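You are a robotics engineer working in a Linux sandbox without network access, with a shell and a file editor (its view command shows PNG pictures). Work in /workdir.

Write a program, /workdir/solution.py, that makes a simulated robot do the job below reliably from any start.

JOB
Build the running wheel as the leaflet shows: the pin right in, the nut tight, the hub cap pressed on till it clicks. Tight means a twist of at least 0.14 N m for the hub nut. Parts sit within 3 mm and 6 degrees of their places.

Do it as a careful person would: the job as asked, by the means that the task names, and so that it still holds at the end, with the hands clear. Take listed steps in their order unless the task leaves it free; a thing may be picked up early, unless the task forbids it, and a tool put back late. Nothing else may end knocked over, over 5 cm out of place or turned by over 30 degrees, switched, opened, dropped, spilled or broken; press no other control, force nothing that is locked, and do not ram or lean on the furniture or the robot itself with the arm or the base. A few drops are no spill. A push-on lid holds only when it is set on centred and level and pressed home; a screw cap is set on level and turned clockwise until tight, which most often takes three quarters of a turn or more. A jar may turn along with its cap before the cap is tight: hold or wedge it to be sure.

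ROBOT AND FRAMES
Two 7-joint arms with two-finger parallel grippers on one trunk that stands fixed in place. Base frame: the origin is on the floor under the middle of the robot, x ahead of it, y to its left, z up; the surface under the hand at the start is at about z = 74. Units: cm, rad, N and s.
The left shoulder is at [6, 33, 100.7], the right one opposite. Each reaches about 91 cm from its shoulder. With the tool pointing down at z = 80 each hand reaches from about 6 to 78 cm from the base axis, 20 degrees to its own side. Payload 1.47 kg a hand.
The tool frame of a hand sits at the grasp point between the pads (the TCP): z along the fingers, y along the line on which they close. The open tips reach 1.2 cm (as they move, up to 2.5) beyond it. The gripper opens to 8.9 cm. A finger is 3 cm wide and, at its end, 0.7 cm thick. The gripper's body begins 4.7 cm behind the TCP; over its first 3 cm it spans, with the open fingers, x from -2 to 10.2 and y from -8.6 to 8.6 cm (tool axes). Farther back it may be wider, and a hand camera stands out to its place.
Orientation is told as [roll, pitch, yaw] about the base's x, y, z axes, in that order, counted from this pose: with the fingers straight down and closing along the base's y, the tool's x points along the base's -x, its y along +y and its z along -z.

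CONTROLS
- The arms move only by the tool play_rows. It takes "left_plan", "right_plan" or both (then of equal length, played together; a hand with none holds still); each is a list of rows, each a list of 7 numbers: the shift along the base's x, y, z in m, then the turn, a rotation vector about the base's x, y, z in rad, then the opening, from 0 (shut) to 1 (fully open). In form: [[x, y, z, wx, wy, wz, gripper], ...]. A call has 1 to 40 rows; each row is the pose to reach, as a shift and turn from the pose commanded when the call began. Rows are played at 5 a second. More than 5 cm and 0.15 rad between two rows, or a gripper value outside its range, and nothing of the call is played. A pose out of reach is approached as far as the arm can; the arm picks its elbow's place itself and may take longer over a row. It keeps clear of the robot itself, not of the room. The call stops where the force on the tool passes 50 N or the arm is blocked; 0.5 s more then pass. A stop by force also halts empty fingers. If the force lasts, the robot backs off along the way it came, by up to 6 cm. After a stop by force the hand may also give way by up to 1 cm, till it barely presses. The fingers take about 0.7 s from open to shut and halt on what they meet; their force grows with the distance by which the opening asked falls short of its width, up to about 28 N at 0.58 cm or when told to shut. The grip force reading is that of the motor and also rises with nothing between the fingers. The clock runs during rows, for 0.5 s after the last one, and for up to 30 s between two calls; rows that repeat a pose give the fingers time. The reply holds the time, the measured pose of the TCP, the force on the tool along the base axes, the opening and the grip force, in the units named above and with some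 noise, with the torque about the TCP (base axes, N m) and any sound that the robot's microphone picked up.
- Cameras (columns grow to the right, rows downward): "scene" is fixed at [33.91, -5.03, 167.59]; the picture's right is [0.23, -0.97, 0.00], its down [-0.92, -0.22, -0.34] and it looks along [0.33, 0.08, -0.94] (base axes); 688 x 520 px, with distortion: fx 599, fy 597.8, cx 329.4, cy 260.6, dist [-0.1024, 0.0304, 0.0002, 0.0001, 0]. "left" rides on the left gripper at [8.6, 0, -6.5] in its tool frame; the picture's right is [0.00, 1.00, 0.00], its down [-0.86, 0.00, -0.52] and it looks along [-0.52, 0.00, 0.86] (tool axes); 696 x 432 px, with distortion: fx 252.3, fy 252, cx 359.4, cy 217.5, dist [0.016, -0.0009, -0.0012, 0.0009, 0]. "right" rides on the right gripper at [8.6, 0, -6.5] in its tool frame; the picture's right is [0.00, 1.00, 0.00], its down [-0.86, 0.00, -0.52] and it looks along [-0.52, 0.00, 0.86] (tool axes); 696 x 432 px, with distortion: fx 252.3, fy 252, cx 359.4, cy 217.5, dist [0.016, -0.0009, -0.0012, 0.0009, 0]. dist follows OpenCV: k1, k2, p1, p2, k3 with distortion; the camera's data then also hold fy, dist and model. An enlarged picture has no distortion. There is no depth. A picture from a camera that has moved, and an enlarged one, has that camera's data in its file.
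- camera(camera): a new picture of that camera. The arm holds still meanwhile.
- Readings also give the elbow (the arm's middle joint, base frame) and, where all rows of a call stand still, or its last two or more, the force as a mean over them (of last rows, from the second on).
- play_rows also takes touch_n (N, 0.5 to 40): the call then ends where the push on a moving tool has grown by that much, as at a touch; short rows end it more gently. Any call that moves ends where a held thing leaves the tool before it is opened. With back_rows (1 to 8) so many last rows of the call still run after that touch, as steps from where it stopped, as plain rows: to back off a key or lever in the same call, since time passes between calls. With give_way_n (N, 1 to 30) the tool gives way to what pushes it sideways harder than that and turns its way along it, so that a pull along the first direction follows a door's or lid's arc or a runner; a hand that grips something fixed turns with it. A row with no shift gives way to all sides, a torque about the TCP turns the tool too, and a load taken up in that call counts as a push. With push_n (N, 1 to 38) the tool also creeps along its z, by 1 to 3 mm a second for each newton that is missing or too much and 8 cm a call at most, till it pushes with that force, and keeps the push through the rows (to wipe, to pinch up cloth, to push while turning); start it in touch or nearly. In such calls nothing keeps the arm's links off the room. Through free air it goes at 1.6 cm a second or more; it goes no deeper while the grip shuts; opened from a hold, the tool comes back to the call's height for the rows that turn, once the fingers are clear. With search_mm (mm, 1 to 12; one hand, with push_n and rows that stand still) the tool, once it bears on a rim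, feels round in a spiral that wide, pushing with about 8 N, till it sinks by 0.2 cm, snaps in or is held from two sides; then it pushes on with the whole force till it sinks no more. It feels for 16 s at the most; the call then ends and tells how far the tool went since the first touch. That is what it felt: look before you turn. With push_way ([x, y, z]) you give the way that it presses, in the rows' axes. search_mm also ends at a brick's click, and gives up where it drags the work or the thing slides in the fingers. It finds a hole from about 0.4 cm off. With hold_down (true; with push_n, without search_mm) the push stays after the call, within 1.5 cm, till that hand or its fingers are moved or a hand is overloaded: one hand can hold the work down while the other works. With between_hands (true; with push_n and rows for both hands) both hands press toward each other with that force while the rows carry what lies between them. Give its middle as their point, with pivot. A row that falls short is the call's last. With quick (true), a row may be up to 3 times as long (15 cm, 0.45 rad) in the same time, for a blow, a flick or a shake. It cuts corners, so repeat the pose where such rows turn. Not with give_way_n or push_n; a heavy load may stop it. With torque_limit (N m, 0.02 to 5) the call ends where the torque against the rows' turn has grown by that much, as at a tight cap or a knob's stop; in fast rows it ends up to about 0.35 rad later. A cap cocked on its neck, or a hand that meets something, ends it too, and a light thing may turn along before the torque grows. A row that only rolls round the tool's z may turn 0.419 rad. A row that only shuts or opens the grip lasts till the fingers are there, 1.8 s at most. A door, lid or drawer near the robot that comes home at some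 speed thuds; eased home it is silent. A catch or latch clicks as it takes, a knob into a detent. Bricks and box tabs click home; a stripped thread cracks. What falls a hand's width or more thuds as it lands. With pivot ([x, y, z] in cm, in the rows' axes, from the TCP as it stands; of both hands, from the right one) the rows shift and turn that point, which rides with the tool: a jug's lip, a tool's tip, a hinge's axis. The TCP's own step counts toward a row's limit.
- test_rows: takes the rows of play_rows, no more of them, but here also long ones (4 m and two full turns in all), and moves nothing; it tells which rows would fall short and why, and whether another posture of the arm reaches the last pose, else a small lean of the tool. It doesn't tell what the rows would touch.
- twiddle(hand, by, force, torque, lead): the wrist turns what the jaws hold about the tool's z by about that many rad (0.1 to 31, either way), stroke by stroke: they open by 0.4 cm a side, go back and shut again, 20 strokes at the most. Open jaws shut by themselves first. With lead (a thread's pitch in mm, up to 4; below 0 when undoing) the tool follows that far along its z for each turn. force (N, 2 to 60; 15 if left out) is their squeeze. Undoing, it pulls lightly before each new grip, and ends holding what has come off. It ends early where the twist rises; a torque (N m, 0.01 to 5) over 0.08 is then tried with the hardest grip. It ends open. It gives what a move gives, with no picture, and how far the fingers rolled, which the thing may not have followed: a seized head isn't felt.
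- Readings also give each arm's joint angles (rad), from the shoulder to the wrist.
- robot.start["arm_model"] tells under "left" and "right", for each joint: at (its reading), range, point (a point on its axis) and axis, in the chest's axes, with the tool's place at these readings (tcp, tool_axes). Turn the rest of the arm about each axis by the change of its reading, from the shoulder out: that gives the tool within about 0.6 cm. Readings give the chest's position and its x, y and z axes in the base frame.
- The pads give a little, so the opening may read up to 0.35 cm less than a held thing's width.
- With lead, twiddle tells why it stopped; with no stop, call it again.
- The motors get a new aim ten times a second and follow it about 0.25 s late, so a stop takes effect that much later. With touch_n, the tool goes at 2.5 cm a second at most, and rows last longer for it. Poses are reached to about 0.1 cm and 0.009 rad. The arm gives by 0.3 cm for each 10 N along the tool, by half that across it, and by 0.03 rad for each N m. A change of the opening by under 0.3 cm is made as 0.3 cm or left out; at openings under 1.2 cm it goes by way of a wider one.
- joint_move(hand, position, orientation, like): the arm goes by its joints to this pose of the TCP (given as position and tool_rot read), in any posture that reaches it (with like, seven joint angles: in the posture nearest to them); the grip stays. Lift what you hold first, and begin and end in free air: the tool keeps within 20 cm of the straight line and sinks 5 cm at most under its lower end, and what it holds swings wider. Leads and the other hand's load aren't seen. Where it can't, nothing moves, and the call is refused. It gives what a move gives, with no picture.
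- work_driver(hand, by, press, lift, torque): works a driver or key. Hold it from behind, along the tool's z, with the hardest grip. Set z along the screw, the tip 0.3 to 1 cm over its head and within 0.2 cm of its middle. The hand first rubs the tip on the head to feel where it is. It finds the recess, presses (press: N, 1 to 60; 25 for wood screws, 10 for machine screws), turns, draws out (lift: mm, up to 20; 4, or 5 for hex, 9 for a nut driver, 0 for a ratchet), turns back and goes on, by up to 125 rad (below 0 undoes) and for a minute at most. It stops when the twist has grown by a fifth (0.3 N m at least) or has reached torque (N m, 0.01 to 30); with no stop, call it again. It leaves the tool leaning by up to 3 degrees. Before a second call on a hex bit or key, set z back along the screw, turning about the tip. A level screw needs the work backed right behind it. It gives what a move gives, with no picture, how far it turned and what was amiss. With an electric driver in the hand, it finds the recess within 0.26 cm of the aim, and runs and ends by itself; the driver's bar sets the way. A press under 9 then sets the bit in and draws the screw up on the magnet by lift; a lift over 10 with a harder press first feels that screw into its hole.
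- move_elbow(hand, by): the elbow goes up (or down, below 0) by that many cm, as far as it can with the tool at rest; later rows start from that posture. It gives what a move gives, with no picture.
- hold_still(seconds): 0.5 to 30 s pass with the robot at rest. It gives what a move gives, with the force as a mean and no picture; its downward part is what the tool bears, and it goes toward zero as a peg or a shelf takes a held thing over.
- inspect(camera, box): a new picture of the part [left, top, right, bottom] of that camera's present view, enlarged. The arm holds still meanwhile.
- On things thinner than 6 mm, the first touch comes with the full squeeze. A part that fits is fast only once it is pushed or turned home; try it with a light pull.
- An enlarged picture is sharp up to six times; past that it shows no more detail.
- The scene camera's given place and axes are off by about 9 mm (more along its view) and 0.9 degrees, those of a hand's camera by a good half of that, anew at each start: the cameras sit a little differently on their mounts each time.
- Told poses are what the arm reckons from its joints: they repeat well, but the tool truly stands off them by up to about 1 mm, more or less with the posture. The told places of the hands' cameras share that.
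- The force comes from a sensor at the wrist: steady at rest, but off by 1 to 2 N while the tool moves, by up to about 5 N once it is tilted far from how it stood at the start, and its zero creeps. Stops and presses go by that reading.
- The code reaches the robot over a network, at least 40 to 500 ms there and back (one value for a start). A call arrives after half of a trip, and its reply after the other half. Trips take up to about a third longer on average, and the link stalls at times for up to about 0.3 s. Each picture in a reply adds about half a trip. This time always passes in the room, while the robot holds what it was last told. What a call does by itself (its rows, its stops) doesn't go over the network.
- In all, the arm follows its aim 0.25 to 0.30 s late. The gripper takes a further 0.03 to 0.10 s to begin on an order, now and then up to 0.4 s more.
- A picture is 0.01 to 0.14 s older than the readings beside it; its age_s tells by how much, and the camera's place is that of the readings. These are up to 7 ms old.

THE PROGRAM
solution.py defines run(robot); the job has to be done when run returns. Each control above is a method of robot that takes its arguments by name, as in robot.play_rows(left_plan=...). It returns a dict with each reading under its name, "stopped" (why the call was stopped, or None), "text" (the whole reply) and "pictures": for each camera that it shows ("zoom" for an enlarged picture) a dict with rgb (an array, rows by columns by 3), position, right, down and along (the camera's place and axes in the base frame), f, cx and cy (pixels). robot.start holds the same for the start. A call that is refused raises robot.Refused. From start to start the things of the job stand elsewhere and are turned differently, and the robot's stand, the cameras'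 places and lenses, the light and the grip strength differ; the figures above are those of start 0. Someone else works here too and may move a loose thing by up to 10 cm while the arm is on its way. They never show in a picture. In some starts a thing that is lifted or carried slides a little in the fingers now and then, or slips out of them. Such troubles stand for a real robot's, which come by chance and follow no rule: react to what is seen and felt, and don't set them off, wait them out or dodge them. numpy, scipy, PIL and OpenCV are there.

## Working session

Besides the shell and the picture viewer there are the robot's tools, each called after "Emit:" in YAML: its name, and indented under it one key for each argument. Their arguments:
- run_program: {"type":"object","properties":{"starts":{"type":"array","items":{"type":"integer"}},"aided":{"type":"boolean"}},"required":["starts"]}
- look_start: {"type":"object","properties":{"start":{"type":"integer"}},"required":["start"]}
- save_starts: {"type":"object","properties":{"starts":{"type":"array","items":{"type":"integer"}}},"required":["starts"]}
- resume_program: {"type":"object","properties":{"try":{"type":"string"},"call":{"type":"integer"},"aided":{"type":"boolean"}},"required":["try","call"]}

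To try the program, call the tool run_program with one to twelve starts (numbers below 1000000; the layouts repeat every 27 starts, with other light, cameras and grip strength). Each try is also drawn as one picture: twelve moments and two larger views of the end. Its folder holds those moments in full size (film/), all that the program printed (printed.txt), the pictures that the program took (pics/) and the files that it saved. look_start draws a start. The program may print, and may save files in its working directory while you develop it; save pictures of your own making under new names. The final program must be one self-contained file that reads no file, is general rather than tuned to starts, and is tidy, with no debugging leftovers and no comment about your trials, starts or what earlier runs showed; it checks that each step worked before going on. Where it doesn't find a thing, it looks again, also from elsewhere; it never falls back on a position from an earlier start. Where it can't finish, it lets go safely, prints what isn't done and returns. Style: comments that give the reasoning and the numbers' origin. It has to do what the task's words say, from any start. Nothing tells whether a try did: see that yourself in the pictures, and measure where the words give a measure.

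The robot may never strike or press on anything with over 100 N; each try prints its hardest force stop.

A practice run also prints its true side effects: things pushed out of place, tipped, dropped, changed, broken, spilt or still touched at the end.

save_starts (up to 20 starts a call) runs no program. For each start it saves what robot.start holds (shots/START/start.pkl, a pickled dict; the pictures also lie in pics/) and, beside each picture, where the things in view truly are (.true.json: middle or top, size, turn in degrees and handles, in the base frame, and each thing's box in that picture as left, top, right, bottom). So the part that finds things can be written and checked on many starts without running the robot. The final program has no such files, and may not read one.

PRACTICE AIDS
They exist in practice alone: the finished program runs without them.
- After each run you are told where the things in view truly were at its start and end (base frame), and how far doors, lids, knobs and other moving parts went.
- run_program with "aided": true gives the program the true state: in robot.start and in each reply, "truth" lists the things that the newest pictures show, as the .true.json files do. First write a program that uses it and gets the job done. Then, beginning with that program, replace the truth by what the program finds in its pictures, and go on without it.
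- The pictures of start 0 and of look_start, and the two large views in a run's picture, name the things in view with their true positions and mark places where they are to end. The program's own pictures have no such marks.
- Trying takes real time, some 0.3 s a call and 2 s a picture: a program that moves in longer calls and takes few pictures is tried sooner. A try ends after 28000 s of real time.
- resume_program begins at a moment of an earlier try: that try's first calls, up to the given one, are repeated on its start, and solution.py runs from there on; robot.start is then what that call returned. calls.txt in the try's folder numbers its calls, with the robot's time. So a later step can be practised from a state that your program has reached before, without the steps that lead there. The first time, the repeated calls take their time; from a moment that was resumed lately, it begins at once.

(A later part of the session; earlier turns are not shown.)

Emit:
run_program:
  starts: [2702,2712,2713,2723,2720,2719,5400,5418,5414,5403,5405,5426]
  aided: true

```text
start 2702: the program ran to its end; ended at 1802 s after 965 calls; force stops 0; side effects: none; picture: runs/039_start2702/film.png
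truly, at the start (base frame, cm): wheel upright middle [63.7, -4.2, 79.8], turned -90.0 degrees; locking pin middle [52.8, -12.0, 75.7], turned -73.0 degrees; nylon washer middle [70.5, -12.2, 75.9], turned -90.0 degrees; nylon washer middle [70.5, -18.7, 75.9], turned -90.0 degrees; axle spacer middle [74.1, -9.1, 75.5], turned -145.0 degrees; ball bearing middle [64.5, -12.2, 76.0], turned -90.0 degrees; ball bearing middle [64.5, -18.7, 76.0], turned -90.0 degrees; wheel drum middle [65.7, 31.8, 78.0], turned -70.0 degrees; hub nut middle [58.5, -18.7, 75.6], turned -90.0 degrees; hub cap middle [51.7, -26.4, 74.8], turned 175.0 degrees; blue t-shirt middle [73.3, -38.7, 77.5], its own corners (two of the hem, then the upper outer ends) [[65.5, -39.4, 74.5], [72.7, -38.4, 74.5], [78.3, -48.8, 74.5], [67.9, -31.1, 74.5]], the middle of its top edge [81.8, -41.1, 74.9], 20% lying open; laundry basket middle [73.0, -40.0, 78.0], turned -90.0 degrees; running wheel work board middle [63.0, 9.3, 75.1], turned -90.0 degrees; wheel foot middle [64.0, 9.3, 77.1], turned -90.0 degrees
truly, at the end (base frame, cm): wheel upright middle [65.3, 9.5, 83.2], turned -91.0 degrees; locking pin middle [68.6, 8.3, 77.7], turned -91.0 degrees; nylon washer middle [63.6, 9.5, 88.4], turned -90.0 degrees; ball bearing middle [65.8, 9.5, 88.4], turned -91.0 degrees; ball bearing middle [64.1, 9.5, 88.4], turned -90.0 degrees; wheel drum middle [62.6, 9.5, 88.2], turned -87.0 degrees; hub nut middle [58.5, -18.7, 75.6], turned -90.0 degrees; hub cap middle [51.7, -26.4, 74.8], turned 175.0 degrees; blue t-shirt middle [73.3, -38.7, 77.5], its own corners (two of the hem, then the upper outer ends) [[65.5, -39.4, 74.5], [72.7, -38.4, 74.5], [78.3, -48.8, 74.5], [67.9, -31.1, 74.5]],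 the middle of its top edge [81.8, -41.1, 74.9], 20% lying open
Stopped: the nut is not where it was. Not done: the nut tight; the hub cap clicked on.

start 2712: the program ran to its end; ended at 1010 s after 592 calls; force stops 0; side effects: none; picture: runs/039_start2712/film.png
truly, at the start (base frame, cm): wheel upright middle [63.7, 0.8, 79.8], turned -90.0 degrees; locking pin middle [48.4, -5.1, 75.2], turned 121.0 degrees; nylon washer middle [70.5, -7.2, 75.9], turned -90.0 degrees; nylon washer middle [70.5, -13.7, 75.9], turned -90.0 degrees; axle spacer middle [74.1, 15.9, 75.5], turned 154.0 degrees; ball bearing middle [64.5, -7.2, 76.0], turned -90.0 degrees; ball bearing middle [64.5, -13.7, 76.0], turned -90.0 degrees; wheel drum middle [64.0, 35.8, 78.0], turned -90.0 degrees; hub nut middle [58.5, -13.7, 75.6], turned -90.0 degrees; hub cap middle [38.2, -12.2, 74.8], turned -119.0 degrees; running wheel work board middle [63.0, 14.3, 75.1], turned -90.0 degrees; wheel foot middle [64.0, 14.3, 77.1], turned -90.0 degrees; blue t-shirt middle [73.3, -33.7, 77.5], its own corners (two of the hem, then the upper outer ends) [[65.5, -34.4, 74.5], [72.7, -33.4, 74.5], [78.3, -43.8, 74.5], [67.9, -26.1, 74.5]], the middle of its top edge [81.8, -36.1, 74.9], 20% lying open; laundry basket middle [73.0, -35.0, 78.0], turned -90.0 degrees
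truly, at the end (base frame, cm): wheel upright middle [65.3, 14.6, 83.2], turned -91.0 degrees; locking pin middle [68.6, 13.5, 77.7], turned -90.0 degrees; nylon washer middle [70.5, -7.2, 75.9], turned -90.0 degrees; nylon washer middle [67.5, 14.6, 88.5], turned -90.0 degrees; axle spacer middle [66.7, 14.6, 88.5], turned 89.0 degrees; ball bearing middle [65.8, 14.6, 88.5], turned -90.0 degrees; ball bearing middle [64.5, -13.7, 76.0], turned -90.0 degrees; wheel drum middle [53.8, 16.2, 84.4], turned -76.0 degrees; hub nut middle [58.5, -13.6, 75.6], turned -90.0 degrees; hub cap middle [38.2, -12.2, 74.8], turned -119.0 degrees; blue t-shirt middle [73.3, -33.7, 77.5], its own corners (two of the hem, then the upper outer ends) [[65.5, -34.4, 74.5], [72.7, -33.4, 74.5], [78.3, -43.8, 74.5], [67.9, -26.1, 74.5]], the middle of its top edge [81.8, -36.1, 74.9], 20% lying open; laundry basket middle [73.0, -35.0, 78.0], turned -90.0 degrees
Stopped: no free way for the right arm to [50. 29. 93.]. Not done: the drum on the axle; the bearing on the axle; the washer on the axle; the nut tight; the hub cap clicked on.

start 2713: the program ran to its end; ended at 1505 s after 1134 calls; force stops 0; side effects: none; picture: runs/039_start2713/film.png
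truly, at the start (base frame, cm): wheel upright middle [63.7, -4.2, 79.8], turned -90.0 degrees; locking pin middle [49.1, -2.9, 75.4], turned -51.0 degrees; nylon washer middle [70.5, -12.2, 75.9], turned -90.0 degrees; nylon washer middle [70.5, -18.7, 75.9], turned -90.0 degrees; axle spacer middle [76.6, 4.3, 75.5], turned 45.0 degrees; ball bearing middle [64.5, -12.2, 76.0], turned -90.0 degrees; ball bearing middle [64.5, -18.7, 76.0], turned -90.0 degrees; wheel drum middle [64.0, 30.8, 78.0], turned -90.0 degrees; hub nut middle [64.2, -23.4, 75.6], turned -58.0 degrees; hub cap middle [53.3, -24.1, 75.7], turned 47.0 degrees; blue t-shirt middle [73.3, -38.7, 77.5], its own corners (two of the hem, then the upper outer ends) [[65.5, -39.4, 74.5], [72.7, -38.4, 74.5], [78.3, -48.8, 74.5], [67.9, -31.1, 74.5]], the middle of its top edge [81.8, -41.1, 74.9], 20% lying open; laundry basket middle [73.0, -40.0, 78.0], turned -90.0 degrees; wheel foot middle [64.0, 9.3, 77.1], turned -90.0 degrees; running wheel work board middle [63.0, 9.3, 75.1], turned -90.0 degrees
truly, at the end (base frame, cm): wheel upright middle [65.5, 9.2, 83.2], turned -90.0 degrees; locking pin middle [68.8, 8.2, 77.7], turned -90.0 degrees; nylon washer middle [67.7, 9.3, 88.5], turned -89.0 degrees; nylon washer middle [58.8, -19.0, 76.1], turned -124.0 degrees; axle spacer middle [66.9, 9.3, 88.5], turned -92.0 degrees; ball bearing middle [64.7, 9.2, 88.5], turned 90.0 degrees; ball bearing middle [66.0, 9.3, 88.5], turned -87.0 degrees; wheel drum middle [63.0, 9.2, 88.3], turned -87.0 degrees; hub nut middle [64.3, -23.4, 75.6], turned -58.0 degrees; hub cap middle [53.4, -24.1, 75.7], turned 47.0 degrees; blue t-shirt middle [73.3, -38.7, 77.5], its own corners (two of the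 hem, then the upper outer ends) [[65.5, -39.4, 74.5], [72.7, -38.4, 74.5], [78.3, -48.8, 74.5], [67.9, -31.1, 74.5]], the middle of its top edge [81.8, -41.1, 74.9], 20% lying open
Stopped: the washer was not found. Not done: the washer on the axle; the nut tight; the hub cap clicked on.

start 2723: the program ran to its end; ended at 1517 s after 812 calls; force stops 0; side effects: none; picture: runs/039_start2723/film.png
truly, at the start (base frame, cm): wheel upright middle [68.7, 0.8, 79.8], turned -90.0 degrees; locking pin middle [53.0, 3.9, 75.1], turned -111.0 degrees; nylon washer middle [75.5, -7.2, 75.9], turned -90.0 degrees; nylon washer middle [75.5, -13.7, 75.9], turned -90.0 degrees; axle spacer middle [68.4, -3.3, 75.5], turned -179.0 degrees; ball bearing middle [69.5, -7.2, 76.0], turned -90.0 degrees; ball bearing middle [69.5, -13.7, 76.0], turned -90.0 degrees; wheel drum middle [69.0, 35.8, 78.0], turned -90.0 degrees; hub nut middle [64.6, -16.1, 75.6], turned 119.0 degrees; hub cap middle [59.1, -21.0, 74.8], turned -108.0 degrees; running wheel work board middle [68.0, 14.3, 75.1], turned -90.0 degrees; wheel foot middle [69.0, 14.3, 77.1], turned -90.0 degrees
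truly, at the end (base frame, cm): wheel upright middle [68.1, 14.5, 83.1], turned -91.0 degrees; locking pin middle [71.4, 13.4, 77.7], turned -91.0 degrees; nylon washer middle [66.7, 14.6, 88.4], turned -90.0 degrees; ball bearing middle [67.3, 14.6, 88.4], turned -91.0 degrees; ball bearing middle [68.6, 14.5, 88.5], turned -89.0 degrees; wheel drum middle [65.7, 14.6, 88.3], turned -89.0 degrees; hub nut middle [65.8, 14.6, 88.4], turned 90.0 degrees; hub cap middle [64.2, 14.6, 88.4], turned -90.0 degrees

start 2720: the program ran to its end; ended at 1432 s after 766 calls; force stops 0; side effects: none; picture: runs/039_start2720/film.png
truly, at the start (base frame, cm): wheel upright middle [68.7, -9.2, 79.8], turned -90.0 degrees; locking pin middle [52.6, -9.2, 75.2], turned -23.0 degrees; nylon washer middle [75.5, -17.2, 75.9], turned -90.0 degrees; nylon washer middle [75.5, -23.7, 75.9], turned -90.0 degrees; axle spacer middle [63.4, -14.3, 75.5], turned -12.0 degrees; ball bearing middle [69.5, -17.2, 76.0], turned -90.0 degrees; ball bearing middle [69.5, -23.7, 76.0], turned -90.0 degrees; wheel drum middle [65.3, 26.2, 78.0], turned -14.0 degrees; hub nut middle [59.2, -18.9, 75.6], turned 124.0 degrees; hub cap middle [47.0, -25.6, 74.8], turned 143.0 degrees; blue t-shirt middle [78.3, -43.7, 77.5], its own corners (two of the hem, then the upper outer ends) [[70.5, -44.4, 74.5], [77.7, -43.4, 74.5], [83.4, -53.8, 74.5], [72.9, -36.1, 74.5]], the middle of its top edge [86.8, -46.1, 74.9], 20% lying open; laundry basket middle [78.0, -45.0, 78.0], turned -90.0 degrees; running wheel work board middle [68.0, 4.3, 75.1], turned -90.0 degrees
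truly, at the end (base frame, cm): wheel upright middle [66.5, 4.4, 83.2], turned -91.0 degrees; locking pin middle [69.7, 3.2, 77.7], turned -91.0 degrees; nylon washer middle [68.7, 4.3, 88.5], turned -91.0 degrees; axle spacer middle [67.9, 4.4, 88.5], turned -92.0 degrees; ball bearing middle [66.9, 4.4, 88.4], turned -90.0 degrees; ball bearing middle [65.6, 4.4, 88.4], turned -91.0 degrees; wheel drum middle [64.0, 4.4, 88.3], turned -92.0 degrees; hub nut middle [64.1, 4.4, 88.4], turned 89.0 degrees; hub cap middle [62.6, 4.4, 88.4], turned 88.0 degrees; wheel foot middle [65.8, 4.4, 77.1], turned -91.0 degrees

start 2719: the program ran to its end; ended at 1183 s after 731 calls; force stops 0; side effects: none; picture: runs/039_start2719/film.png
truly, at the start (base frame, cm): wheel upright middle [63.7, -4.2, 79.8], turned -90.0 degrees; locking pin middle [44.9, -11.9, 74.6], turned -72.0 degrees; nylon washer middle [70.5, -12.2, 75.9], turned -90.0 degrees; nylon washer middle [70.5, -18.7, 75.9], turned -90.0 degrees; axle spacer middle [75.5, -10.2, 75.5], turned -23.0 degrees; ball bearing middle [64.5, -12.2, 76.0], turned -90.0 degrees; ball bearing middle [64.5, -18.7, 76.0], turned -90.0 degrees; wheel drum middle [65.1, 29.9, 78.0], turned 104.0 degrees; hub nut middle [55.5, -16.7, 75.6], turned 43.0 degrees; hub cap middle [45.6, -25.6, 74.8], turned 61.0 degrees; running wheel work board middle [63.0, 9.3, 75.1], turned -90.0 degrees; wheel foot middle [64.0, 9.3, 77.1], turned -90.0 degrees; blue t-shirt middle [73.3, -38.7, 77.5], its own corners (two of the hem, then the upper outer ends) [[65.5, -39.4, 74.5], [72.7, -38.4, 74.5], [78.3, -48.8, 74.5], [67.9, -31.1, 74.5]], the middle of its top edge [81.8, -41.1, 74.9], 20% lying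 open; laundry basket middle [73.0, -40.0, 78.0], turned -90.0 degrees
truly, at the end (base frame, cm): wheel upright middle [65.5, 9.6, 83.2], turned -91.0 degrees; locking pin middle [68.8, 8.4, 77.7], turned -91.0 degrees; nylon washer middle [67.8, 9.6, 88.5], turned -91.0 degrees; axle spacer middle [67.0, 9.6, 88.5], turned -93.0 degrees; ball bearing middle [66.0, 9.6, 88.4], turned -92.0 degrees; ball bearing middle [64.7, 9.6, 88.4], turned -90.0 degrees; wheel drum middle [63.1, 9.7, 88.3], turned 92.0 degrees; hub nut middle [63.2, 9.7, 88.4], turned 102.0 degrees; hub cap middle [61.7, 9.7, 88.4], turned 90.0 degrees; blue t-shirt middle [73.3, -38.7, 77.5], its own corners (two of the hem, then the upper outer ends) [[65.5, -39.4, 74.5], [72.7, -38.4, 74.5], [78.3, -48.8, 74.5], [67.9, -31.1, 74.5]], the middle of its top edge [81.8, -41.1, 74.9], 20% lying open

start 5400: the program ran to its end; ended at 1473 s after 804 calls; force stops 0; side effects: none; picture: runs/039_start5400/film.png
truly, at the start (base frame, cm): wheel upright middle [63.7, -4.2, 79.8], turned -90.0 degrees; locking pin middle [47.1, -11.9, 74.6], turned -93.0 degrees; nylon washer middle [70.5, -12.2, 75.9], turned -90.0 degrees; nylon washer middle [70.5, -18.7, 75.9], turned -90.0 degrees; axle spacer middle [73.9, 11.4, 75.5], turned -72.0 degrees; ball bearing middle [64.5, -12.2, 76.0], turned -90.0 degrees; ball bearing middle [64.5, -18.7, 76.0], turned -90.0 degrees; wheel drum middle [64.1, 28.3, 78.0], turned -91.0 degrees; hub nut middle [57.0, -24.4, 75.6], turned -70.0 degrees; hub cap middle [48.8, -19.9, 75.7], turned 75.0 degrees; running wheel work board middle [63.0, 9.3, 75.1], turned -90.0 degrees; wheel foot middle [64.0, 9.3, 77.1], turned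 -90.0 degrees
truly, at the end (base frame, cm): wheel upright middle [65.8, 9.9, 83.1], turned -93.0 degrees; locking pin middle [69.1, 8.6, 77.7], turned -92.0 degrees; nylon washer middle [68.0, 9.8, 88.5], turned -91.0 degrees; axle spacer middle [67.3, 9.8, 88.5], turned -90.0 degrees; ball bearing middle [65.0, 9.9, 88.4], turned -93.0 degrees; ball bearing middle [66.3, 9.9, 88.4], turned -92.0 degrees; wheel drum middle [63.4, 10.0, 88.3], turned -89.0 degrees; hub nut middle [63.5, 10.0, 88.4], turned 79.0 degrees; hub cap middle [61.9, 10.1, 88.4], turned 88.0 degrees; blue t-shirt middle [73.3, -38.7, 77.5], its own corners (two of the hem, then the upper outer ends) [[65.5, -39.4, 74.5], [72.7, -38.4, 74.5], [78.3, -48.8, 74.5], [67.9, -31.1, 74.5]], the middle of its top edge [81.8, -41.1, 74.9], 20% lying open

start 5418: the program ran to its end; ended at 1116 s after 697 calls; force stops 0; side effects: none; picture: runs/039_start5418/film.png
truly, at the start (base frame, cm): wheel upright middle [63.7, 0.8, 79.8], turned -90.0 degrees; locking pin middle [47.1, 0.5, 74.6], turned -91.0 degrees; nylon washer middle [70.5, -7.2, 75.9], turned -90.0 degrees; nylon washer middle [70.5, -13.7, 75.9], turned -90.0 degrees; axle spacer middle [75.4, 11.7, 75.5], turned 56.0 degrees; ball bearing middle [64.5, -7.2, 76.0], turned -90.0 degrees; ball bearing middle [64.5, -13.7, 76.0], turned -90.0 degrees; wheel drum middle [64.0, 35.8, 78.0], turned -90.0 degrees; hub nut middle [56.1, -15.6, 75.6], turned -62.0 degrees; hub cap middle [38.8, -10.8, 74.8], turned 163.0 degrees; running wheel work board middle [63.0, 14.3, 75.1], turned -90.0 degrees; wheel foot middle [64.0, 14.3, 77.1], turned -90.0 degrees
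truly, at the end (base frame, cm): wheel upright middle [65.2, 14.4, 83.2], turned -91.0 degrees; locking pin middle [68.5, 13.3, 77.7], turned -90.0 degrees; nylon washer middle [67.5, 14.4, 88.5], turned -90.0 degrees; axle spacer middle [66.7, 14.4, 88.5], turned 156.0 degrees; ball bearing middle [64.4, 14.4, 88.4], turned -90.0 degrees; ball bearing middle [65.7, 14.4, 88.5], turned -90.0 degrees; wheel drum middle [62.8, 14.4, 88.3], turned -85.0 degrees; hub nut middle [56.1, -15.6, 75.6], turned -62.0 degrees; hub cap middle [38.8, -10.8, 74.8], turned 163.0 degrees; blue t-shirt middle [73.2, -33.7, 77.5], its own corners (two of the hem, then the upper outer ends) [[65.5, -34.4, 74.5], [72.7, -33.5, 74.5], [78.3, -43.8, 74.5], [67.8, -26.2, 74.5]], the middle of its top edge [81.8, -36.1, 74.9], 20% lying open; laundry basket middle [73.0, -35.0, 78.0], turned -90.0 degrees
Stopped: the nut is not where it was. Not done: the nut tight; the hub cap clicked on.

start 5414: the program ran to its end; ended at 1450 s after 843 calls; force stops 0; side effects: none; picture: runs/039_start5414/film.png
truly, at the start (base frame, cm): wheel upright middle [63.7, -4.2, 79.8], turned -90.0 degrees; locking pin middle [47.9, -12.0, 75.1], turned -108.0 degrees; nylon washer middle [70.5, -12.2, 75.9], turned -90.0 degrees; nylon washer middle [70.5, -18.7, 75.9], turned -90.0 degrees; axle spacer middle [79.4, -6.1, 74.8], turned 96.0 degrees; ball bearing middle [64.5, -12.2, 76.0], turned -90.0 degrees; ball bearing middle [64.5, -18.7, 76.0], turned -90.0 degrees; wheel drum middle [67.0, 31.5, 78.0], turned -124.0 degrees; hub nut middle [63.2, -23.2, 75.6], turned 179.0 degrees; hub cap middle [53.0, -24.1, 75.7], turned -106.0 degrees; wheel foot middle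 [64.0, 9.3, 77.1], turned -90.0 degrees; running wheel work board middle [63.0, 9.3, 75.1], turned -90.0 degrees
truly, at the end (base frame, cm): wheel upright middle [65.4, 9.4, 83.2], turned -91.0 degrees; locking pin middle [68.6, 8.2, 77.7], turned -91.0 degrees; nylon washer middle [67.6, 9.4, 88.5], turned -90.0 degrees; nylon washer middle [64.0, 9.4, 88.4], turned -90.0 degrees; ball bearing middle [65.9, 9.4, 88.4], turned -90.0 degrees; ball bearing middle [64.6, 9.4, 88.4], turned -17.0 degrees; wheel drum middle [62.9, 9.4, 88.3], turned -21.0 degrees; hub nut middle [63.0, 9.4, 88.4], turned 89.0 degrees; hub cap middle [61.5, 9.5, 88.4], turned -90.0 degrees; blue t-shirt middle [73.2, -38.7, 77.5], its own corners (two of the hem, then the upper outer ends) [[65.5, -39.4, 74.5], [72.7, -38.5, 74.5], [78.3, -48.8, 74.5], [67.8, -31.2, 74.5]], the middle of its top edge [81.8, -41.1, 74.9], 20% lying open

start 5403: the program ran to its end; ended at 668 s after 404 calls; force stops 0; side effects: none; picture: runs/039_start5403/film.png
truly, at the start (base frame, cm): wheel upright middle [63.7, 0.8, 79.8], turned -90.0 degrees; locking pin middle [51.8, -1.3, 76.1], turned -90.0 degrees; nylon washer middle [70.5, -7.2, 75.9], turned -90.0 degrees; nylon washer middle [70.5, -13.7, 75.9], turned -90.0 degrees; axle spacer middle [77.0, -2.7, 75.5], turned -7.0 degrees; ball bearing middle [64.5, -7.2, 76.0], turned -90.0 degrees; ball bearing middle [64.5, -13.7, 76.0], turned -90.0 degrees; wheel drum middle [58.6, 35.4, 78.0], turned -162.0 degrees; hub nut middle [58.6, -11.3, 75.6], turned 40.0 degrees; hub cap middle [46.0, -12.0, 74.8], turned -150.0 degrees; running wheel work board middle [63.0, 14.3, 75.1], turned -90.0 degrees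; wheel foot middle [64.0, 14.3, 77.1], turned -90.0 degrees; blue t-shirt middle [73.2, -33.7, 77.5], its own corners (two of the hem, then the upper outer ends) [[65.5, -34.4, 74.5], [72.7, -33.5, 74.5], [78.3, -43.8, 74.5], [67.8, -26.2, 74.5]], the middle of its top edge [81.8, -36.1, 74.9], 20% lying open; laundry basket middle [73.0, -35.0, 78.0], turned -90.0 degrees
truly, at the end (base frame, cm): wheel upright middle [64.9, 14.3, 83.2], turned -91.0 degrees; locking pin middle [68.1, 13.1, 77.7], turned -90.0 degrees; nylon washer middle [67.2, 14.3, 88.5], turned -91.0 degrees; nylon washer middle [70.5, -13.7, 75.9], turned -90.0 degrees; axle spacer middle [81.5, 6.4, 74.8], turned -177.0 degrees; ball bearing middle [64.5, -7.2, 76.0], turned -90.0 degrees; ball bearing middle [64.5, -13.7, 76.0], turned -90.0 degrees; wheel drum middle [58.6, 35.4, 78.0], turned -162.0 degrees; hub nut middle [58.6, -11.3, 75.6], turned 40.0 degrees; hub cap middle [46.0, -12.0, 74.8], turned -150.0 degrees; blue t-shirt middle [73.2, -33.7, 77.5], its own corners (two of the hem, then the upper outer ends) [[65.5, -34.4, 74.5], [72.7, -33.5, 74.5], [78.3, -43.8, 74.5], [67.8, -26.2, 74.5]], the middle of its top edge [81.8, -36.1, 74.9], 20% lying open; laundry basket middle [73.0, -35.0, 78.0], turned -90.0 degrees
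Stopped: neither hand can get at the spacer. Not done: the spacer on the axle; the bearing on the axle; the drum on the axle; the bearing on the axle; the washer on the axle; the nut tight; the hub cap clicked on.

start 5405: the program ran to its end; ended at 1404 s after 892 calls; force stops 0; side effects: none; picture: runs/039_start5405/film.png
truly, at the start (base frame, cm): wheel upright middle [63.7, -4.2, 79.8], turned -90.0 degrees; locking pin middle [46.0, -3.7, 74.6], turned -69.0 degrees; nylon washer middle [70.5, -12.2, 75.9], turned -90.0 degrees; nylon washer middle [70.5, -18.7, 75.9], turned -90.0 degrees; axle spacer middle [59.5, -9.4, 75.5], turned -85.0 degrees; ball bearing middle [64.5, -12.2, 76.0], turned -90.0 degrees; ball bearing middle [64.5, -18.7, 76.0], turned -90.0 degrees; wheel drum middle [59.3, 31.0, 78.0], turned 89.0 degrees; hub nut middle [60.3, -20.9, 75.6], turned -16.0 degrees; hub cap middle [45.2, -21.4, 74.8], turned -89.0 degrees; wheel foot middle [64.0, 9.3, 77.1], turned -90.0 degrees; running wheel work board middle [63.0, 9.3, 75.1], turned -90.0 degrees; blue t-shirt middle [73.3, -38.7, 77.5], its own corners (two of the hem, then the upper outer ends) [[65.5, -39.4, 74.5], [72.7, -38.4, 74.5], [78.3, -48.8, 74.5], [67.9, -31.1, 74.5]], the middle of its top edge [81.8, -41.1, 74.9], 20% lying open; laundry basket middle [73.0, -40.0, 78.0], turned -90.0 degrees
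truly, at the end (base frame, cm): wheel upright middle [65.6, 9.4, 83.1], turned -91.0 degrees; locking pin middle [68.9, 8.3, 77.7], turned -91.0 degrees; nylon washer middle [67.8, 9.4, 88.5], turned -91.0 degrees; nylon washer middle [64.2, 9.5, 88.4], turned -91.0 degrees; axle spacer middle [67.0, 9.4, 88.5], turned -90.0 degrees; ball bearing middle [64.8, 9.5, 88.4], turned -93.0 degrees; ball bearing middle [66.1, 9.4, 88.4], turned -92.0 degrees; wheel drum middle [63.1, 9.5, 88.3], turned 90.0 degrees; hub nut middle [63.2, 9.5, 88.4], turned -92.0 degrees; hub cap middle [61.7, 9.5, 88.4], turned -91.0 degrees; blue t-shirt middle [73.3, -38.7, 77.5], its own corners (two of the hem, then the upper outer ends) [[65.5, -39.4, 74.5], [72.7, -38.4, 74.5], [78.3, -48.8, 74.5], [67.9, -31.1, 74.5]], the middle of its top edge [81.8, -41.1, 74.9], 20% lying open

start 5426: the program ran to its end; ended at 1309 s after 788 calls; force stops 0; side effects: none; picture: runs/039_start5426/film.png
truly, at the start (base frame, cm): wheel upright middle [68.7, -4.2, 79.8], turned -90.0 degrees; locking pin middle [54.9, -11.6, 75.5], turned -107.0 degrees; nylon washer middle [75.5, -12.2, 75.9], turned -90.0 degrees; nylon washer middle [75.5, -18.7, 75.9], turned -90.0 degrees; axle spacer middle [81.6, -9.6, 75.5], turned -4.0 degrees; ball bearing middle [69.5, -12.2, 76.0], turned -90.0 degrees; ball bearing middle [69.5, -18.7, 76.0], turned -90.0 degrees; wheel drum middle [69.0, 30.8, 78.0], turned -90.0 degrees; hub nut middle [60.5, -25.8, 74.9], turned 15.0 degrees; hub cap middle [50.1, -21.6, 74.8], turned 122.0 degrees; running wheel work board middle [68.0, 9.3, 75.1], turned -90.0 degrees; wheel foot middle [69.0, 9.3, 77.1], turned -90.0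 degrees
truly, at the end (base frame, cm): wheel upright middle [68.5, 9.4, 83.2], turned -90.0 degrees; locking pin middle [71.8, 8.2, 77.7], turned -90.0 degrees; nylon washer middle [75.5, -12.2, 75.9], turned -90.0 degrees; axle spacer middle [70.0, 9.4, 88.5], turned -91.0 degrees; ball bearing middle [60.5, -23.7, 76.0], turned -107.0 degrees; ball bearing middle [69.0, 9.4, 88.5], turned -90.0 degrees; wheel drum middle [65.7, 9.4, 88.1], turned -83.0 degrees; hub nut middle [60.5, -26.0, 74.9], turned 15.0 degrees; hub cap middle [50.1, -21.6, 74.8], turned 122.0 degrees
Stopped: the bearing was not found. Not done: the bearing on the axle; the washer on the axle; the nut tight; the hub cap clicked on.
```

```bash
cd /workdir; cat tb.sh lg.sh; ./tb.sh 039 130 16
```

```text
#!/bin/bash
# troubles and key figures of a run
for d in runs/$1_start*; do echo "== ${d#*start} $(grep -c 'heard:.*snap' $d/moves.txt) snap, $(grep -c 'thud' $d/moves.txt) thud, $(grep -c 'crack' $d/moves.txt) crack; home: $(grep -E '\] (home|nut home)' $d/log.txt | awk '{printf "%s ", ($2=="nut")?"N"$4:$4}') pin $(grep 'pin pushed' $d/log.txt | awk '{printf "%s ",$4}') cap $(grep -E '\] (cap|press) ' $d/log.txt | awk '{printf "%s ",$3}') rem $(grep -c remedy $d/log.txt)"; grep 'TROUBLE\|nudge\|NUTTEST\|again' $d/log.txt | sed -E 's/ +/ /g; s/TROUBLE //' | cut -c1-${2:-130} | head -${3:-8}; done
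#!/bin/bash
for d in runs/$1_start${2:-*}; do echo "== $d"; grep -v '\] go \|cal \[\|^ *[~^]*$\|^  File\|^    \|Traceback\|\] board\|\] survey\|\] true_up' $d/log.txt | awk -F'[][]' -v n=${4:-0} '($2+0>=n || $2=="")' | sed -E 's/ +/ /g; s/\(true tilt /(/' | cut -c1-${3:-170}; done
== 2702 0 snap, 0 thud, 0 crack; home: -0.02 -0.03 1.13 -0.02 -0.15 1.02 0.14 0.16  pin 0.08  cap  rem 2
[60] forced drop
[94] nudge upright [-0.97 0.26 0. ] 25 -90 -0.30
[120] nudge upright [-1. 0. 0.] 25 -90 -0.30
[144] nudge upright [-0.26 -0.97 0. ] 25 90 -0.30
[168] nudge upright [-0.71 -0.71 0. ] 45 90 0.30
[217] the upright could not be brought into a pose to grip
[426] forced drop
[440] there is no room for the left hand at [72. -4. 84.]
[448] there is no room for the left hand at [72. -4. 84.]
[456] there is no room for the left hand at [72. -4. 84.]
[858] the nut is not where it was
[869] the nut is not where it was
[880] the nut is not where it was
[891] the nut is not where it was
[902] the nut is not where it was
[913] the nut is not where it was
== 2712 0 snap, 0 thud, 0 crack; home: -0.00 -0.00 0.96 -0.02  pin 0.19  cap  rem 2
[407] forced drop
[430] nudge drum [-0.97 -0.26 0. ] 25 180 0.30
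[447] nudge drum [-0. -1. 0.] 45 90 -0.30
[464] nudge drum [-0. -1. 0.] 45 90 -0.30
[482] nudge drum [-0.97 -0.26 0. ] 25 180 -0.30
[497] nudge drum [-0. -1. 0.] 45 90 -0.30
[498] no free way for the right arm to [49. 29. 93.]
[507] nudge drum [-0. -1. 0.] 45 90 -0.30
[508] no free way for the right arm to [50. 29. 93.]
[517] nudge drum [-0. -1. 0.] 45 90 -0.30
[518] no free way for the right arm to [50. 29. 93.]
[527] nudge drum [-0. -1. 0.] 45 90 -0.30
[528] no free way for the right arm to [50. 29. 93.]
[537] nudge drum [-0. -1. 0.] 45 90 -0.30
[538] no free way for the right arm to [50. 29. 93.]
[547] nudge drum [-0. -1. 0.] 45 90 -0.30
== 2713 0 snap, 0 thud, 0 crack; home: -0.02 0.00 1.46 0.03 -0.08 1.31 -0.22  pin 0.12  cap  rem 2
[189] forced drop
[230] there is no room for the left hand at [76. 1. 83.]
[267] there is no room for the left hand at [76. 1. 83.]
[314] the washer was not found
[400] no free way for the left arm to [74. 3. 84.]
[691] forced drop
[806] the washer was not found
[842] the washer was not found
[878] the washer was not found
[914] the washer was not found
[950] the washer was not found
[986] the washer was not found
[1022] the washer was not found
[1058] the washer was not found
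[1094] the washer was not found
[1130] the washer was not found
== 2719 1 snap, 1 thud, 0 crack; home: -0.02 0.01 0.43 -0.04 -0.13 0.57 -0.23 -0.24 N-0.11  pin 0.13  cap 12 18  rem 2
[263] forced drop
[352] forced drop
[571] fake
[571] fake
== 2720 1 snap, 2 thud, 0 crack; home: -0.00 -0.02 0.09 -0.02 0.69 -0.22 -0.16 N-0.11  pin 0.12  cap 12 18  rem 3
[494] forced drop
[632] forced drop
== 2723 1 snap, 0 thud, 0 crack; home: -0.02 -0.02 1.06 -0.00 -0.11 0.90 -0.23 -0.24 N-0.13  pin 0.27  cap 12 18 24  rem 3
[192] forced drop
[205] nudge washer [-0.97 -0.26 0. ] 25 180 -0.08
[222] nudge washer [-0.97 -0.26 0. ] 25 180 -0.08
[664] forced drop
[750] the fingers did not close on the cap
== 5400 1 snap, 1 thud, 0 crack; home: -0.01 -0.03 0.52 -0.01 -0.13 1.13 -0.25 -0.23 N-0.08  pin 0.21  cap 12 18 24 18 24 28  rem 2
[102] nudge pin [-1. 0. 0.] 0 90 0.30
[168] forced drop
[316] forced drop
[607] fake
[608] fake
[736] forced drop
== 5403 0 snap, 1 thud, 0 crack; home: -0.01  pin -0.02  cap  rem 0
[130] forced drop
[139] no free way for the right arm to [63. 1. 85.]
[271] forced drop
[296] nudge spacer [0. 1. 0.] 58 -90 -0.30
[313] nudge spacer [0. 1. 0.] 58 -90 -0.30
[332] neither hand can get at the spacer
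[341] neither hand can get at the spacer
[350] neither hand can get at the spacer
[359] neither hand can get at the spacer
[368] neither hand can get at the spacer
[377] neither hand can get at the spacer
[386] neither hand can get at the spacer
[395] neither hand can get at the spacer
[404] neither hand can get at the spacer
== 5405 1 snap, 2 thud, 0 crack; home: -0.00 -0.02 0.47 -0.01 -0.07 1.06 -0.21 -0.24 N-0.14  pin 0.22  cap 12 18 24  rem 3
[185] forced drop
[477] forced drop
[496] the drum slipped out of the fingers
[728] forced drop
== 5414 1 snap, 0 thud, 0 crack; home: -0.00 -0.05 1.09 -0.03 -0.11 1.02 -0.25 -0.25 N-0.13  pin 0.18  cap 12 18  rem 2
[60] forced drop
[77] nudge upright [-0.71 -0.71 0. ] 25 -90 0.30
[443] the drum slipped out of the fingers
[568] forced drop
[792] forced drop
== 5418 0 snap, 0 thud, 0 crack; home: -0.02 -0.00 0.01 -0.08 1.39 -0.25 -0.23  pin 0.21  cap  rem 3
[106] nudge pin [-1. 0. 0.] 0 90 0.30
[330] the drum is not where it was
[421] forced drop
[546] forced drop
[599] the nut is not where it was
[609] the nut is not where it was
[619] the nut is not where it was
[629] the nut is not where it was
[639] the nut is not where it was
[649] the nut is not where it was
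[659] the nut is not where it was
[669] the nut is not where it was
[679] the nut is not where it was
[689] the nut is not where it was
== 5426 0 snap, 1 thud, 0 crack; home: -0.02 -0.04 0.92 -0.03 -0.10  pin 0.14  cap  rem 1
[214] forced drop
[447] forced drop
[498] the bearing was not found
[534] the bearing was not found
[570] the bearing was not found
[606] the bearing was not found
[642] the bearing was not found
[678] the bearing was not found
[714] the bearing was not found
[750] the bearing was not found
[786] the bearing was not found
```

```bash
cd /workdir; ./lg.sh 039 2713 150 185 | head -90 | grep -v 'wring\|advance\|   T ' ; ./lg.sh 039 2713 150 685 | head -40
```

```text
== runs/039_start2713
[185] FORCED DROP washer [ 61.28 -10.03 84.13]
[189] T nylon washer [70.5, -12.2, 75.9] -90.00 0
[189] T nylon washer [58.7, -19.0, 76.1] -120.00 90
[189] TROUBLE forced drop
[197] examine washer [ 63.23 -12.23 76.35] tilt 0.0 yaw 0.0 share 0.17 err [-7.27 -0.03 0.45] (0 yaw -90.0)
[229] examine washer [82.32 1.05 75.88] tilt 88.8 yaw -1.6 share 0.59 err [11.82 13.25 -0.02] (0 yaw -90.0)
[229] grip washer z [ 0.71 -0.02 -0.71] y [-0.03 -1. 0. ] depth 0.12 gap 1.40
[230] TROUBLE there is no room for the left hand at [76. 1. 83.]
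[238] examine washer [82.88 1.84 76.55] tilt 88.9 yaw -1.5 share 0.46 err [12.38 14.04 0.65] (0 yaw -90.0)
[241] examine failed the left arm finds no place from which to see [99. 9. 76.]
[241] examine failed the left arm finds no place from which to see [99. 17. 76.]
[266] examine washer [82.32 1.19 75.88] tilt 89.4 yaw -1.5 share 0.61 err [11.82 13.39 -0.02] (0 yaw -90.0)
[266] grip washer z [ 0.71 -0.02 -0.71] y [-0.03 -1. 0. ] depth 0.20 gap 0.70
[267] TROUBLE there is no room for the left hand at [76. 1. 83.]
[274] examine washer [82.9 2.08 75.84] tilt 88.9 yaw -1.5 share 0.53 err [12.4 14.28 -0.06] (0 yaw -90.0)
[277] examine failed the left arm finds no place from which to see [99. 9. 76.]
[314] TROUBLE the washer was not found
[320] examine washer [ 70.52 -12.22 75.96] tilt 0.0 yaw -0.0 share 0.95 err [ 0.02 -0.02 0.06] (0 yaw -90.0)
[320] grip washer z [ 0. -0. -1.] y [ 0.34 -0.94 0. ] depth 0.50 gap 1.40
[325] steady upright [68.22 9.34 75.82] tilt 0.2 yaw -0.0 share 0.73 err [ 0. 0.12 -0.09] (90 yaw -90.0)
[329] held [-2.14 1.14 5.07]
[335] stand upright [68.41 9.17 75.88] tilt 0.3 yaw 0.2 share 0.81 err [ 0.14 -0.05 -0. ] (90 yaw -90.0)
[335] [0.04 0.25 0.24]
[349] tip [ 0.04 -0.01 0.04] 0.88 [61.32 9.11 88.5 ]
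[350] grip washer z [ 0. -0. -1.] y [ 0.34 -0.94 0. ] depth 0.50 gap 1.40
[355] above washer [ 70.52 -12.21 75.92] tilt 0.0 yaw -0.0 share 0.97 err [ 0.02 -0.01 0.02] (0 yaw -90.0)
[364] load washer [-0.11 0.01 2.12] moved [-0.09 0.01 0.09] turned [-0.06 1.25 0. ] share 0.84 op 2.48 n 1
[372] load washer [-0.11 0.01 2.12] moved [-0. -0. 0.] turned [-0.01 0.06 0. ] share 0.90 op 2.48 n 1
[372] tip [-0.06 0.02 0.04] 0.88 [61.28 9.1 88.54]
[375] SAVED s_washer3
[386] home washer -0.02 [69.65 9.22 90.86]
[387] T washer [67.6, 9.1, 88.5] -90.0 90
[388] SAVED s3
[399] examine spacer [76.67 4.47 75.71] tilt 0.1 yaw 0.0 share 0.97 err [0.07 0.17 0.21] (0 yaw 45.0)
[399] grip spacer z [ 0.35 0.29 -0.89] y [ 0.64 -0.77 0. ] depth 0.75 gap 1.40
[400] TROUBLE no free way for the left arm to [74. 3. 84.]
[408] examine spacer [76.57 4.35 75.64] tilt 0.2 yaw 0.0 share 0.93 err [-0.03 0.05 0.14] (0 yaw 45.0)
[408] grip spacer z [ 0.35 0.29 -0.89] y [ 0.64 -0.77 0. ] depth 0.75 gap 1.40
[412] above spacer [76.59 4.36 75.5 ] tilt 0.0 yaw 0.0 share 0.97 err [-0.01 0.06 -0. ] (0 yaw 45.0)
[420] load spacer [-1.42 0. 2.49] moved [-0.06 0. 0.18] turned [-0.11 -0.57 -0.03] share 0.75 op 1.55 n 15
[433] examine spacer [42.97 -4.75 74.63] tilt 0.1 yaw -0.0 share 0.88 err [-0.03 -0.05 0.03] (0 yaw 2.0)
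[433] grip spacer z [ 0. -0. -1.] y [ 0.34 -0.94 0. ] depth 0.50 gap 1.40
[438] steady upright [68.36 9.27 75.85] tilt 0.3 yaw -0.2 share 0.72 err [-0.07 0.16 -0.06] (90 yaw -90.0)
[443] held [-0.79 0.96 5.14]
[449] stand upright [68.48 9.11 75.84] tilt 0.2 yaw 0.1 share 0.80 err [ 0.11 -0. -0.04] (90 yaw -90.0)
[449] [0.05 0.24 0.13]
[463] tip [ 0.06 -0.01 0.07] 0.86 [61.4 9.05 88.49]
[464] grip spacer z [ 0. -0. -1.] y [ 0.34 -0.94 0. ] depth 0.50 gap 1.40
[468] above spacer [42.95 -4.78 74.61] tilt 0.0 yaw -0.0 share 0.86 err [-0.05 -0.08 0.01] (0 yaw 2.0)
[477] load spacer [-0.03 0.02 2.03] moved [0. 0.02 0.07] turned [ 0.08 0.92 -0. ] share 1.00 op 1.59 n 1
[483] load spacer [-0.02 0.01 2.02] moved [ 0.01 -0. -0.01] turned [-0.13 0.06 0. ] share 1.02 op 1.59 n 1
[483] tip [-0.01 -0.01 -0. ] 0.90 [61.39 9.02 88.49]
[486] SAVED s_spacer4
[498] home spacer 0.00 [69.73 9.14 90.9 ]
[499] T washer [67.6, 9.1, 88.5] -90.0 89 ; spacer [66.8, 9.1, 88.5] -89.0 89
[500] SAVED s4
[507] examine bearing [ 64.51 -18.74 76.08] tilt 0.1 yaw -0.0 share 0.93 err [ 0.01 -0.04 0.08] (0 yaw -90.0)
[507] grip bearing z [-0. -0. -1.] y [ 0.77 -0.64 0. ] depth 0.60 gap 1.40
[511] above bearing [ 64.54 -18.75 76.07] tilt 0.0 yaw -0.0 share 0.93 err [ 0.04 -0.05 0.07] (0 yaw -90.0)
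[519] load bearing [-0.04 0.02 2.01] moved [-0.01 0.02 0.04] turned [ 0.03 0.13 -0. ] share 0.94 op 2.15 n 1
[519] refused 3.37
[520] refused 3.35
[520] refused 3.23
[521] refused 3.23
[528] load bearing [-0.04 0.02 2.01] moved [-0. 0.01 -0. ] turned [ 0.1 -0.1 0. ] share 0.88 op 2.15 n 1
[528] tip [0.1 0.03 0.01] 0.79 [61.49 9.05 88.5 ]
[531] SAVED s_bearing5
[534] T washer [67.9, 9.3, 88.5] -91.0 88 ; bearing [63.0, 9.3, 88.6] -89.0 90
[534] remedy 1.69 [-14. -4.5 4. ]
[536] T washer [68.1, 9.3, 88.5] -91.0 88 ; bearing [64.9, 9.4, 88.6] -90.0 90
[547] home bearing 1.46 [69.77 9.23 90.9 ]
[548] T washer [67.7, 9.2, 88.4] -90.0 90 ; spacer [66.9, 9.2, 88.4] -90.0 90 ; bearing [64.5, 9.2, 88.5] -89.0 90
[550] T washer [68.0, 9.4, 88.5] -91.0 89 ; bearing [66.3, 9.4, 88.6] -91.0 89
== runs/039_start2713
[686] load bearing [-0.02 0.01 1.96] moved [-0.02 0.01 -0. ] turned [-0.03 0.45 0. ] share 0.88 op 2.15 n 1
[687] FORCED DROP bearing [ 58.95 -12.71 82.37]
[691] T ball bearing [61.7, -18.1, 75.2] 112.00 0
[691] T ball bearing [65.8, 9.1, 88.5] -89.00 90
[691] TROUBLE forced drop
[699] examine bearing [ 59.29 -14.52 76.26] tilt 0.0 yaw 0.0 share 0.01 err [-2.41 3.58 1.06] (0 yaw 112.0)
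[708] examine bearing [ 61.64 -18.17 75.3 ] tilt 0.1 yaw -0.0 share 0.91 err [-0.06 -0.07 0.1 ] (0 yaw 112.0)
[708] grip bearing z [ 0. -0. -1.] y [ 0.17 -0.98 0. ] depth 0.21 gap 1.40
[712] above bearing [ 61.64 -18.1 75.26] tilt 0.0 yaw -0.0 share 0.88 err [-0.06 -0. 0.06] (0 yaw 112.0)
[721] load bearing [0.07 0. 2.32] moved [0.01 0. 0. ] turned [-0.01 0.26 0. ] share 0.95 op 2.11 n 1
[728] load bearing [0.08 0. 2.3 ] moved [ 0.02 -0. -0.01] turned [-0.06 0.05 0. ] share 0.89 op 2.11 n 1
[728] tip [-0.06 -0. 0.09] 0.79 [61.23 8.99 88.5 ]
[731] SAVED s_bearing7
[732] advance -5.50 4 short 1.35 [-1.6 -2.6 -1.1]
[733] wring 15 0.25 1.19 goal 1.10 [-14.1 -6.4 3.7] 2.11 [69.9 9.37 90.91] None
[734] T washer [67.8, 9.3, 88.5] -90.0 89 ; bearing [62.3, 9.3, 88.6] 91.0 90 ; bearing [66.0, 9.3, 88.5] -91.0 89 ; drum [62.9, 9.2, 88.3] -85.0 94
[734] remedy 1.19 [-14.1 -6.4 3.7]
[735] wring 17 1.19 2.26 goal 1.90 [-16.7 -6.4 3.5] 2.11 [70.02 9.41 90.92] None
[736] T washer [67.9, 9.4, 88.5] -90.0 89 ; bearing [63.4, 9.4, 88.6] 91.0 90 ; bearing [66.2, 9.4, 88.5] -91.0 89 ; drum [63.1, 9.3, 88.3] -85.0 94
[742] advance -5.80 3 short 1.20 [-1.3 -2.6 -1.3]
[746] advance -3.80 5 short 2.01 [-1.8 -2.6 -1. ]
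[746] home bearing 1.31 [69.69 9.27 90.9 ]
[747] T washer [67.6, 9.2, 88.5] -89.0 91 ; spacer [66.8, 9.2, 88.4] -91.0 91 ; bearing [63.0, 9.2, 88.4] 90.0 91 ; bearing [65.8, 9.2, 88.4] -89.0 91
[748] wring 17 1.29 2.04 goal 2.94 [-14.9 -4.1 2.2] 1.26 [70.04 9.4 90.89] None
[749] T washer [67.9, 9.3, 88.5] -90.0 89 ; bearing [64.1, 9.3, 88.5] 91.0 90 ; bearing [66.2, 9.3, 88.5] -91.0 89 ; drum [63.1, 9.3, 88.3] -85.0 94
[750] wring 17 2.04 2.75 goal 2.94 [-15.6 -4.4 1.8] 1.26 [70.09 9.44 90.91] None
[751] T washer [68.0, 9.4, 88.5] -90.0 89 ; bearing [64.9, 9.4, 88.5] 92.0 90 ; bearing [66.3, 9.4, 88.5] -91.0 89 ; drum [63.3, 9.4, 88.4] -87.0 92
[752] wring 17 2.75 2.90 goal 2.94 [-16.1 -4. 2.5] 1.18 [70.12 9.46 90.9 ] None
[753] T washer [68.1, 9.4, 88.5] -90.0 89 ; bearing [65.1, 9.4, 88.5] 91.0 90 ; bearing [66.4, 9.4, 88.5] -89.0 90 ; drum [63.4, 9.3, 88.5] -89.0 90
[754] wring 17 2.90 2.93 goal 2.94 [-16.6 -3.8 1.1] 1.29 [70.18 9.48 90.89] None
[755] T washer [68.2, 9.4, 88.5] -91.0 89 ; bearing [65.2, 9.4, 88.6] 91.0 90 ; bearing [66.5, 9.4, 88.5] -89.0 90 ; drum [63.5, 9.4, 88.5] -89.0 90
[760] advance -5.80 3 short 1.27 [-1.1 -2.6 -1. ]
[764] advance -3.80 5 short 0.48 [-1.8 -2.4 -0.8]
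[764] home bearing -0.22 [69.81 9.33 90.86]
[765] T washer [67.7, 9.3, 88.5] -90.0 91 ; spacer [67.0, 9.3, 88.5] -92.0 91 ; bearing [64.7, 9.2, 88.4] 90.0 92 ; bearing [66.0, 9.3, 88.4] -87.0 92
[766] SAVED s7
[806] TROUBLE the washer was not found
[842] TROUBLE the washer was not found
[878] TROUBLE the washer was not found
```

```bash
cd /workdir; ./lg.sh 039 5426 150 440 | head -30; ./lg.sh 039 5403 150 268 | head -30; ./lg.sh 039 2702 150 424 | head -24
```

```text
== runs/039_start5426
[441] load bearing [-0. -0.01 2.05] moved [-0.03 -0.01 0.06] turned [-0.04 0.05 -0.06] share 0.88 op 2.15 n 1
[443] FORCED DROP bearing [ 62.97 -10.01 83.65]
[447] T ball bearing [60.5, -23.7, 76.0] -107.00 90
[447] T ball bearing [69.1, 9.4, 88.5] -90.00 90
[447] TROUBLE forced drop
[455] examine bearing [ 63.42 -12.13 75.52] tilt 0.0 yaw 0.0 share 0.01 err [ 2.92 11.57 -0.48] (90 yaw -107.0)
[498] TROUBLE the bearing was not found
[534] TROUBLE the bearing was not found
[570] TROUBLE the bearing was not found
[606] TROUBLE the bearing was not found
[642] TROUBLE the bearing was not found
[678] TROUBLE the bearing was not found
[714] TROUBLE the bearing was not found
[750] TROUBLE the bearing was not found
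[786] TROUBLE the bearing was not found
== runs/039_start5403
[271] T axle spacer [81.6, 1.5, 74.8] -178.00 90
[271] TROUBLE forced drop
[279] examine spacer [77.82 -2.69 74.77] tilt 0.1 yaw -0.0 share 0.22 err [-3.78 -4.19 -0.03] (90 yaw -178.0)
[294] examine spacer [81.59 1.75 74.79] tilt 88.1 yaw 92.7 share 0.96 err [-0.01 0.25 -0.01] (90 yaw -178.0)
[296] nudge spacer [0. 1. 0.] 58 -90 -0.30
[312] examine spacer [81.67 4.16 74.48] tilt 88.2 yaw 90.1 share 0.94 err [ 0.07 0.26 -0.32] (90 yaw -180.0)
[313] nudge spacer [0. 1. 0.] 58 -90 -0.30
[330] examine spacer [81.55 6.58 74.59] tilt 88.4 yaw 92.4 share 0.94 err [ 0.05 0.18 -0.21] (90 yaw -177.0)
[332] TROUBLE neither hand can get at the spacer
[339] examine spacer [81.56 6.52 74.68] tilt 91.2 yaw 92.1 share 0.94 err [ 0.06 0.12 -0.12] (90 yaw -177.0)
[341] TROUBLE neither hand can get at the spacer
[348] examine spacer [81.54 6.58 74.62] tilt 89.3 yaw 92.5 share 0.95 err [ 0.04 0.18 -0.18] (90 yaw -177.0)
[350] TROUBLE neither hand can get at the spacer
[357] examine spacer [81.55 6.54 74.69] tilt 90.8 yaw 92.1 share 0.97 err [ 0.05 0.14 -0.11] (90 yaw -177.0)
[359] TROUBLE neither hand can get at the spacer
[366] examine spacer [81.57 6.59 74.46] tilt 89.2 yaw 92.5 share 0.93 err [ 0.07 0.19 -0.34] (90 yaw -177.0)
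[368] TROUBLE neither hand can get at the spacer
[375] examine spacer [81.52 6.55 74.61] tilt 89.2 yaw 92.6 share 0.95 err [ 0.02 0.15 -0.19] (90 yaw -177.0)
[377] TROUBLE neither hand can get at the spacer
[384] examine spacer [81.57 6.56 74.65] tilt 90.8 yaw 92.3 share 0.97 err [ 0.07 0.16 -0.15] (90 yaw -177.0)
[386] TROUBLE neither hand can get at the spacer
[393] examine spacer [81.53 6.55 74.64] tilt 90.7 yaw 92.2 share 0.95 err [ 0.03 0.15 -0.16] (90 yaw -177.0)
[395] TROUBLE neither hand can get at the spacer
[402] examine spacer [81.54 6.59 74.45] tilt 88.4 yaw 92.6 share 0.95 err [ 0.04 0.19 -0.35] (90 yaw -177.0)
[404] TROUBLE neither hand can get at the spacer
== runs/039_start2702
[426] T axle spacer [74.1, -7.8, 75.7] -156.00 90
[426] TROUBLE forced drop
[434] examine spacer [74.13 -7.86 75.63] tilt 89.7 yaw 115.2 share 0.97 err [ 0.03 -0.06 -0.07] (90 yaw -156.0)
[439] grip spacer z [ 0.24 -0.52 -0.82] y [-0.91 -0.43 0. ] depth 0.30 gap 1.40
[440] TROUBLE there is no room for the left hand at [72. -4. 84.]
[446] examine spacer [74.1 -7.85 75.71] tilt 89.7 yaw 115.2 share 0.95 err [ 0. -0.05 0.01] (90 yaw -156.0)
[447] grip spacer z [ 0.24 -0.52 -0.82] y [-0.91 -0.43 0. ] depth 0.30 gap 1.40
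[448] TROUBLE there is no room for the left hand at [72. -4. 84.]
[454] examine spacer [74.1 -7.87 75.73] tilt 89.7 yaw 115.2 share 0.95 err [-0. -0.07 0.03] (90 yaw -156.0)
[455] grip spacer z [ 0.24 -0.52 -0.82] y [-0.9 -0.43 0. ] depth 0.30 gap 1.40
[456] TROUBLE there is no room for the left hand at [72. -4. 84.]
[462] examine spacer [74.12 -7.87 75.7 ] tilt 90.7 yaw 114.6 share 0.99 err [ 0.02 -0.07 -0. ] (90 yaw -156.0)
[463] grip spacer z [ 0.18 -0.38 -0.91] y [-0.91 -0.42 0. ] depth 0.42 gap 1.40
[468] above spacer [74.07 -7.79 75.69] tilt 90.0 yaw -65.7 share 0.90 err [-0.03 0.01 -0.01] (90 yaw -156.0)
[477] load spacer [-1.11 0.02 2.27] moved [-0.01 0.02 0.15] turned [-0. 0.04 -0.09] share 0.84 op 1.60 n 3
[490] examine spacer [43.2 -4.57 74.81] tilt 89.6 yaw 0.9 share 0.94 err [ 0. -0.07 0.01] (90 yaw -89.0)
[490] grip spacer z [-0.77 -0.01 -0.64] y [-0.02 1. 0. ] depth 0.20 gap 1.40
[494] above spacer [43.25 -4.5 74.79] tilt 90.0 yaw 1.5 share 0.90 err [ 0.05 0. -0.01] (90 yaw -89.0)
[503] load spacer [-1. -0.02 2.29] moved [ 0.05 -0.02 -0.02] turned [-0.04 -1.28 0.13] share 0.83 op 1.60 n 1
[514] examine spacer [42.96 -4.81 74.6 ] tilt 0.1 yaw -0.0 share 0.83 err [-0.04 -0.01 0. ] (180 yaw 53.0)
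[514] grip spacer z [ 0. -0. -1.] y [ 0.34 -0.94 0. ] depth 0.50 gap 1.40
[519] steady upright [67.85 9.28 75.83] tilt 0.3 yaw -0.0 share 0.79 err [-0.22 -0.03 -0.06] (90 yaw -90.0)
[525] held [-0.79 -0.33 5.27]
```

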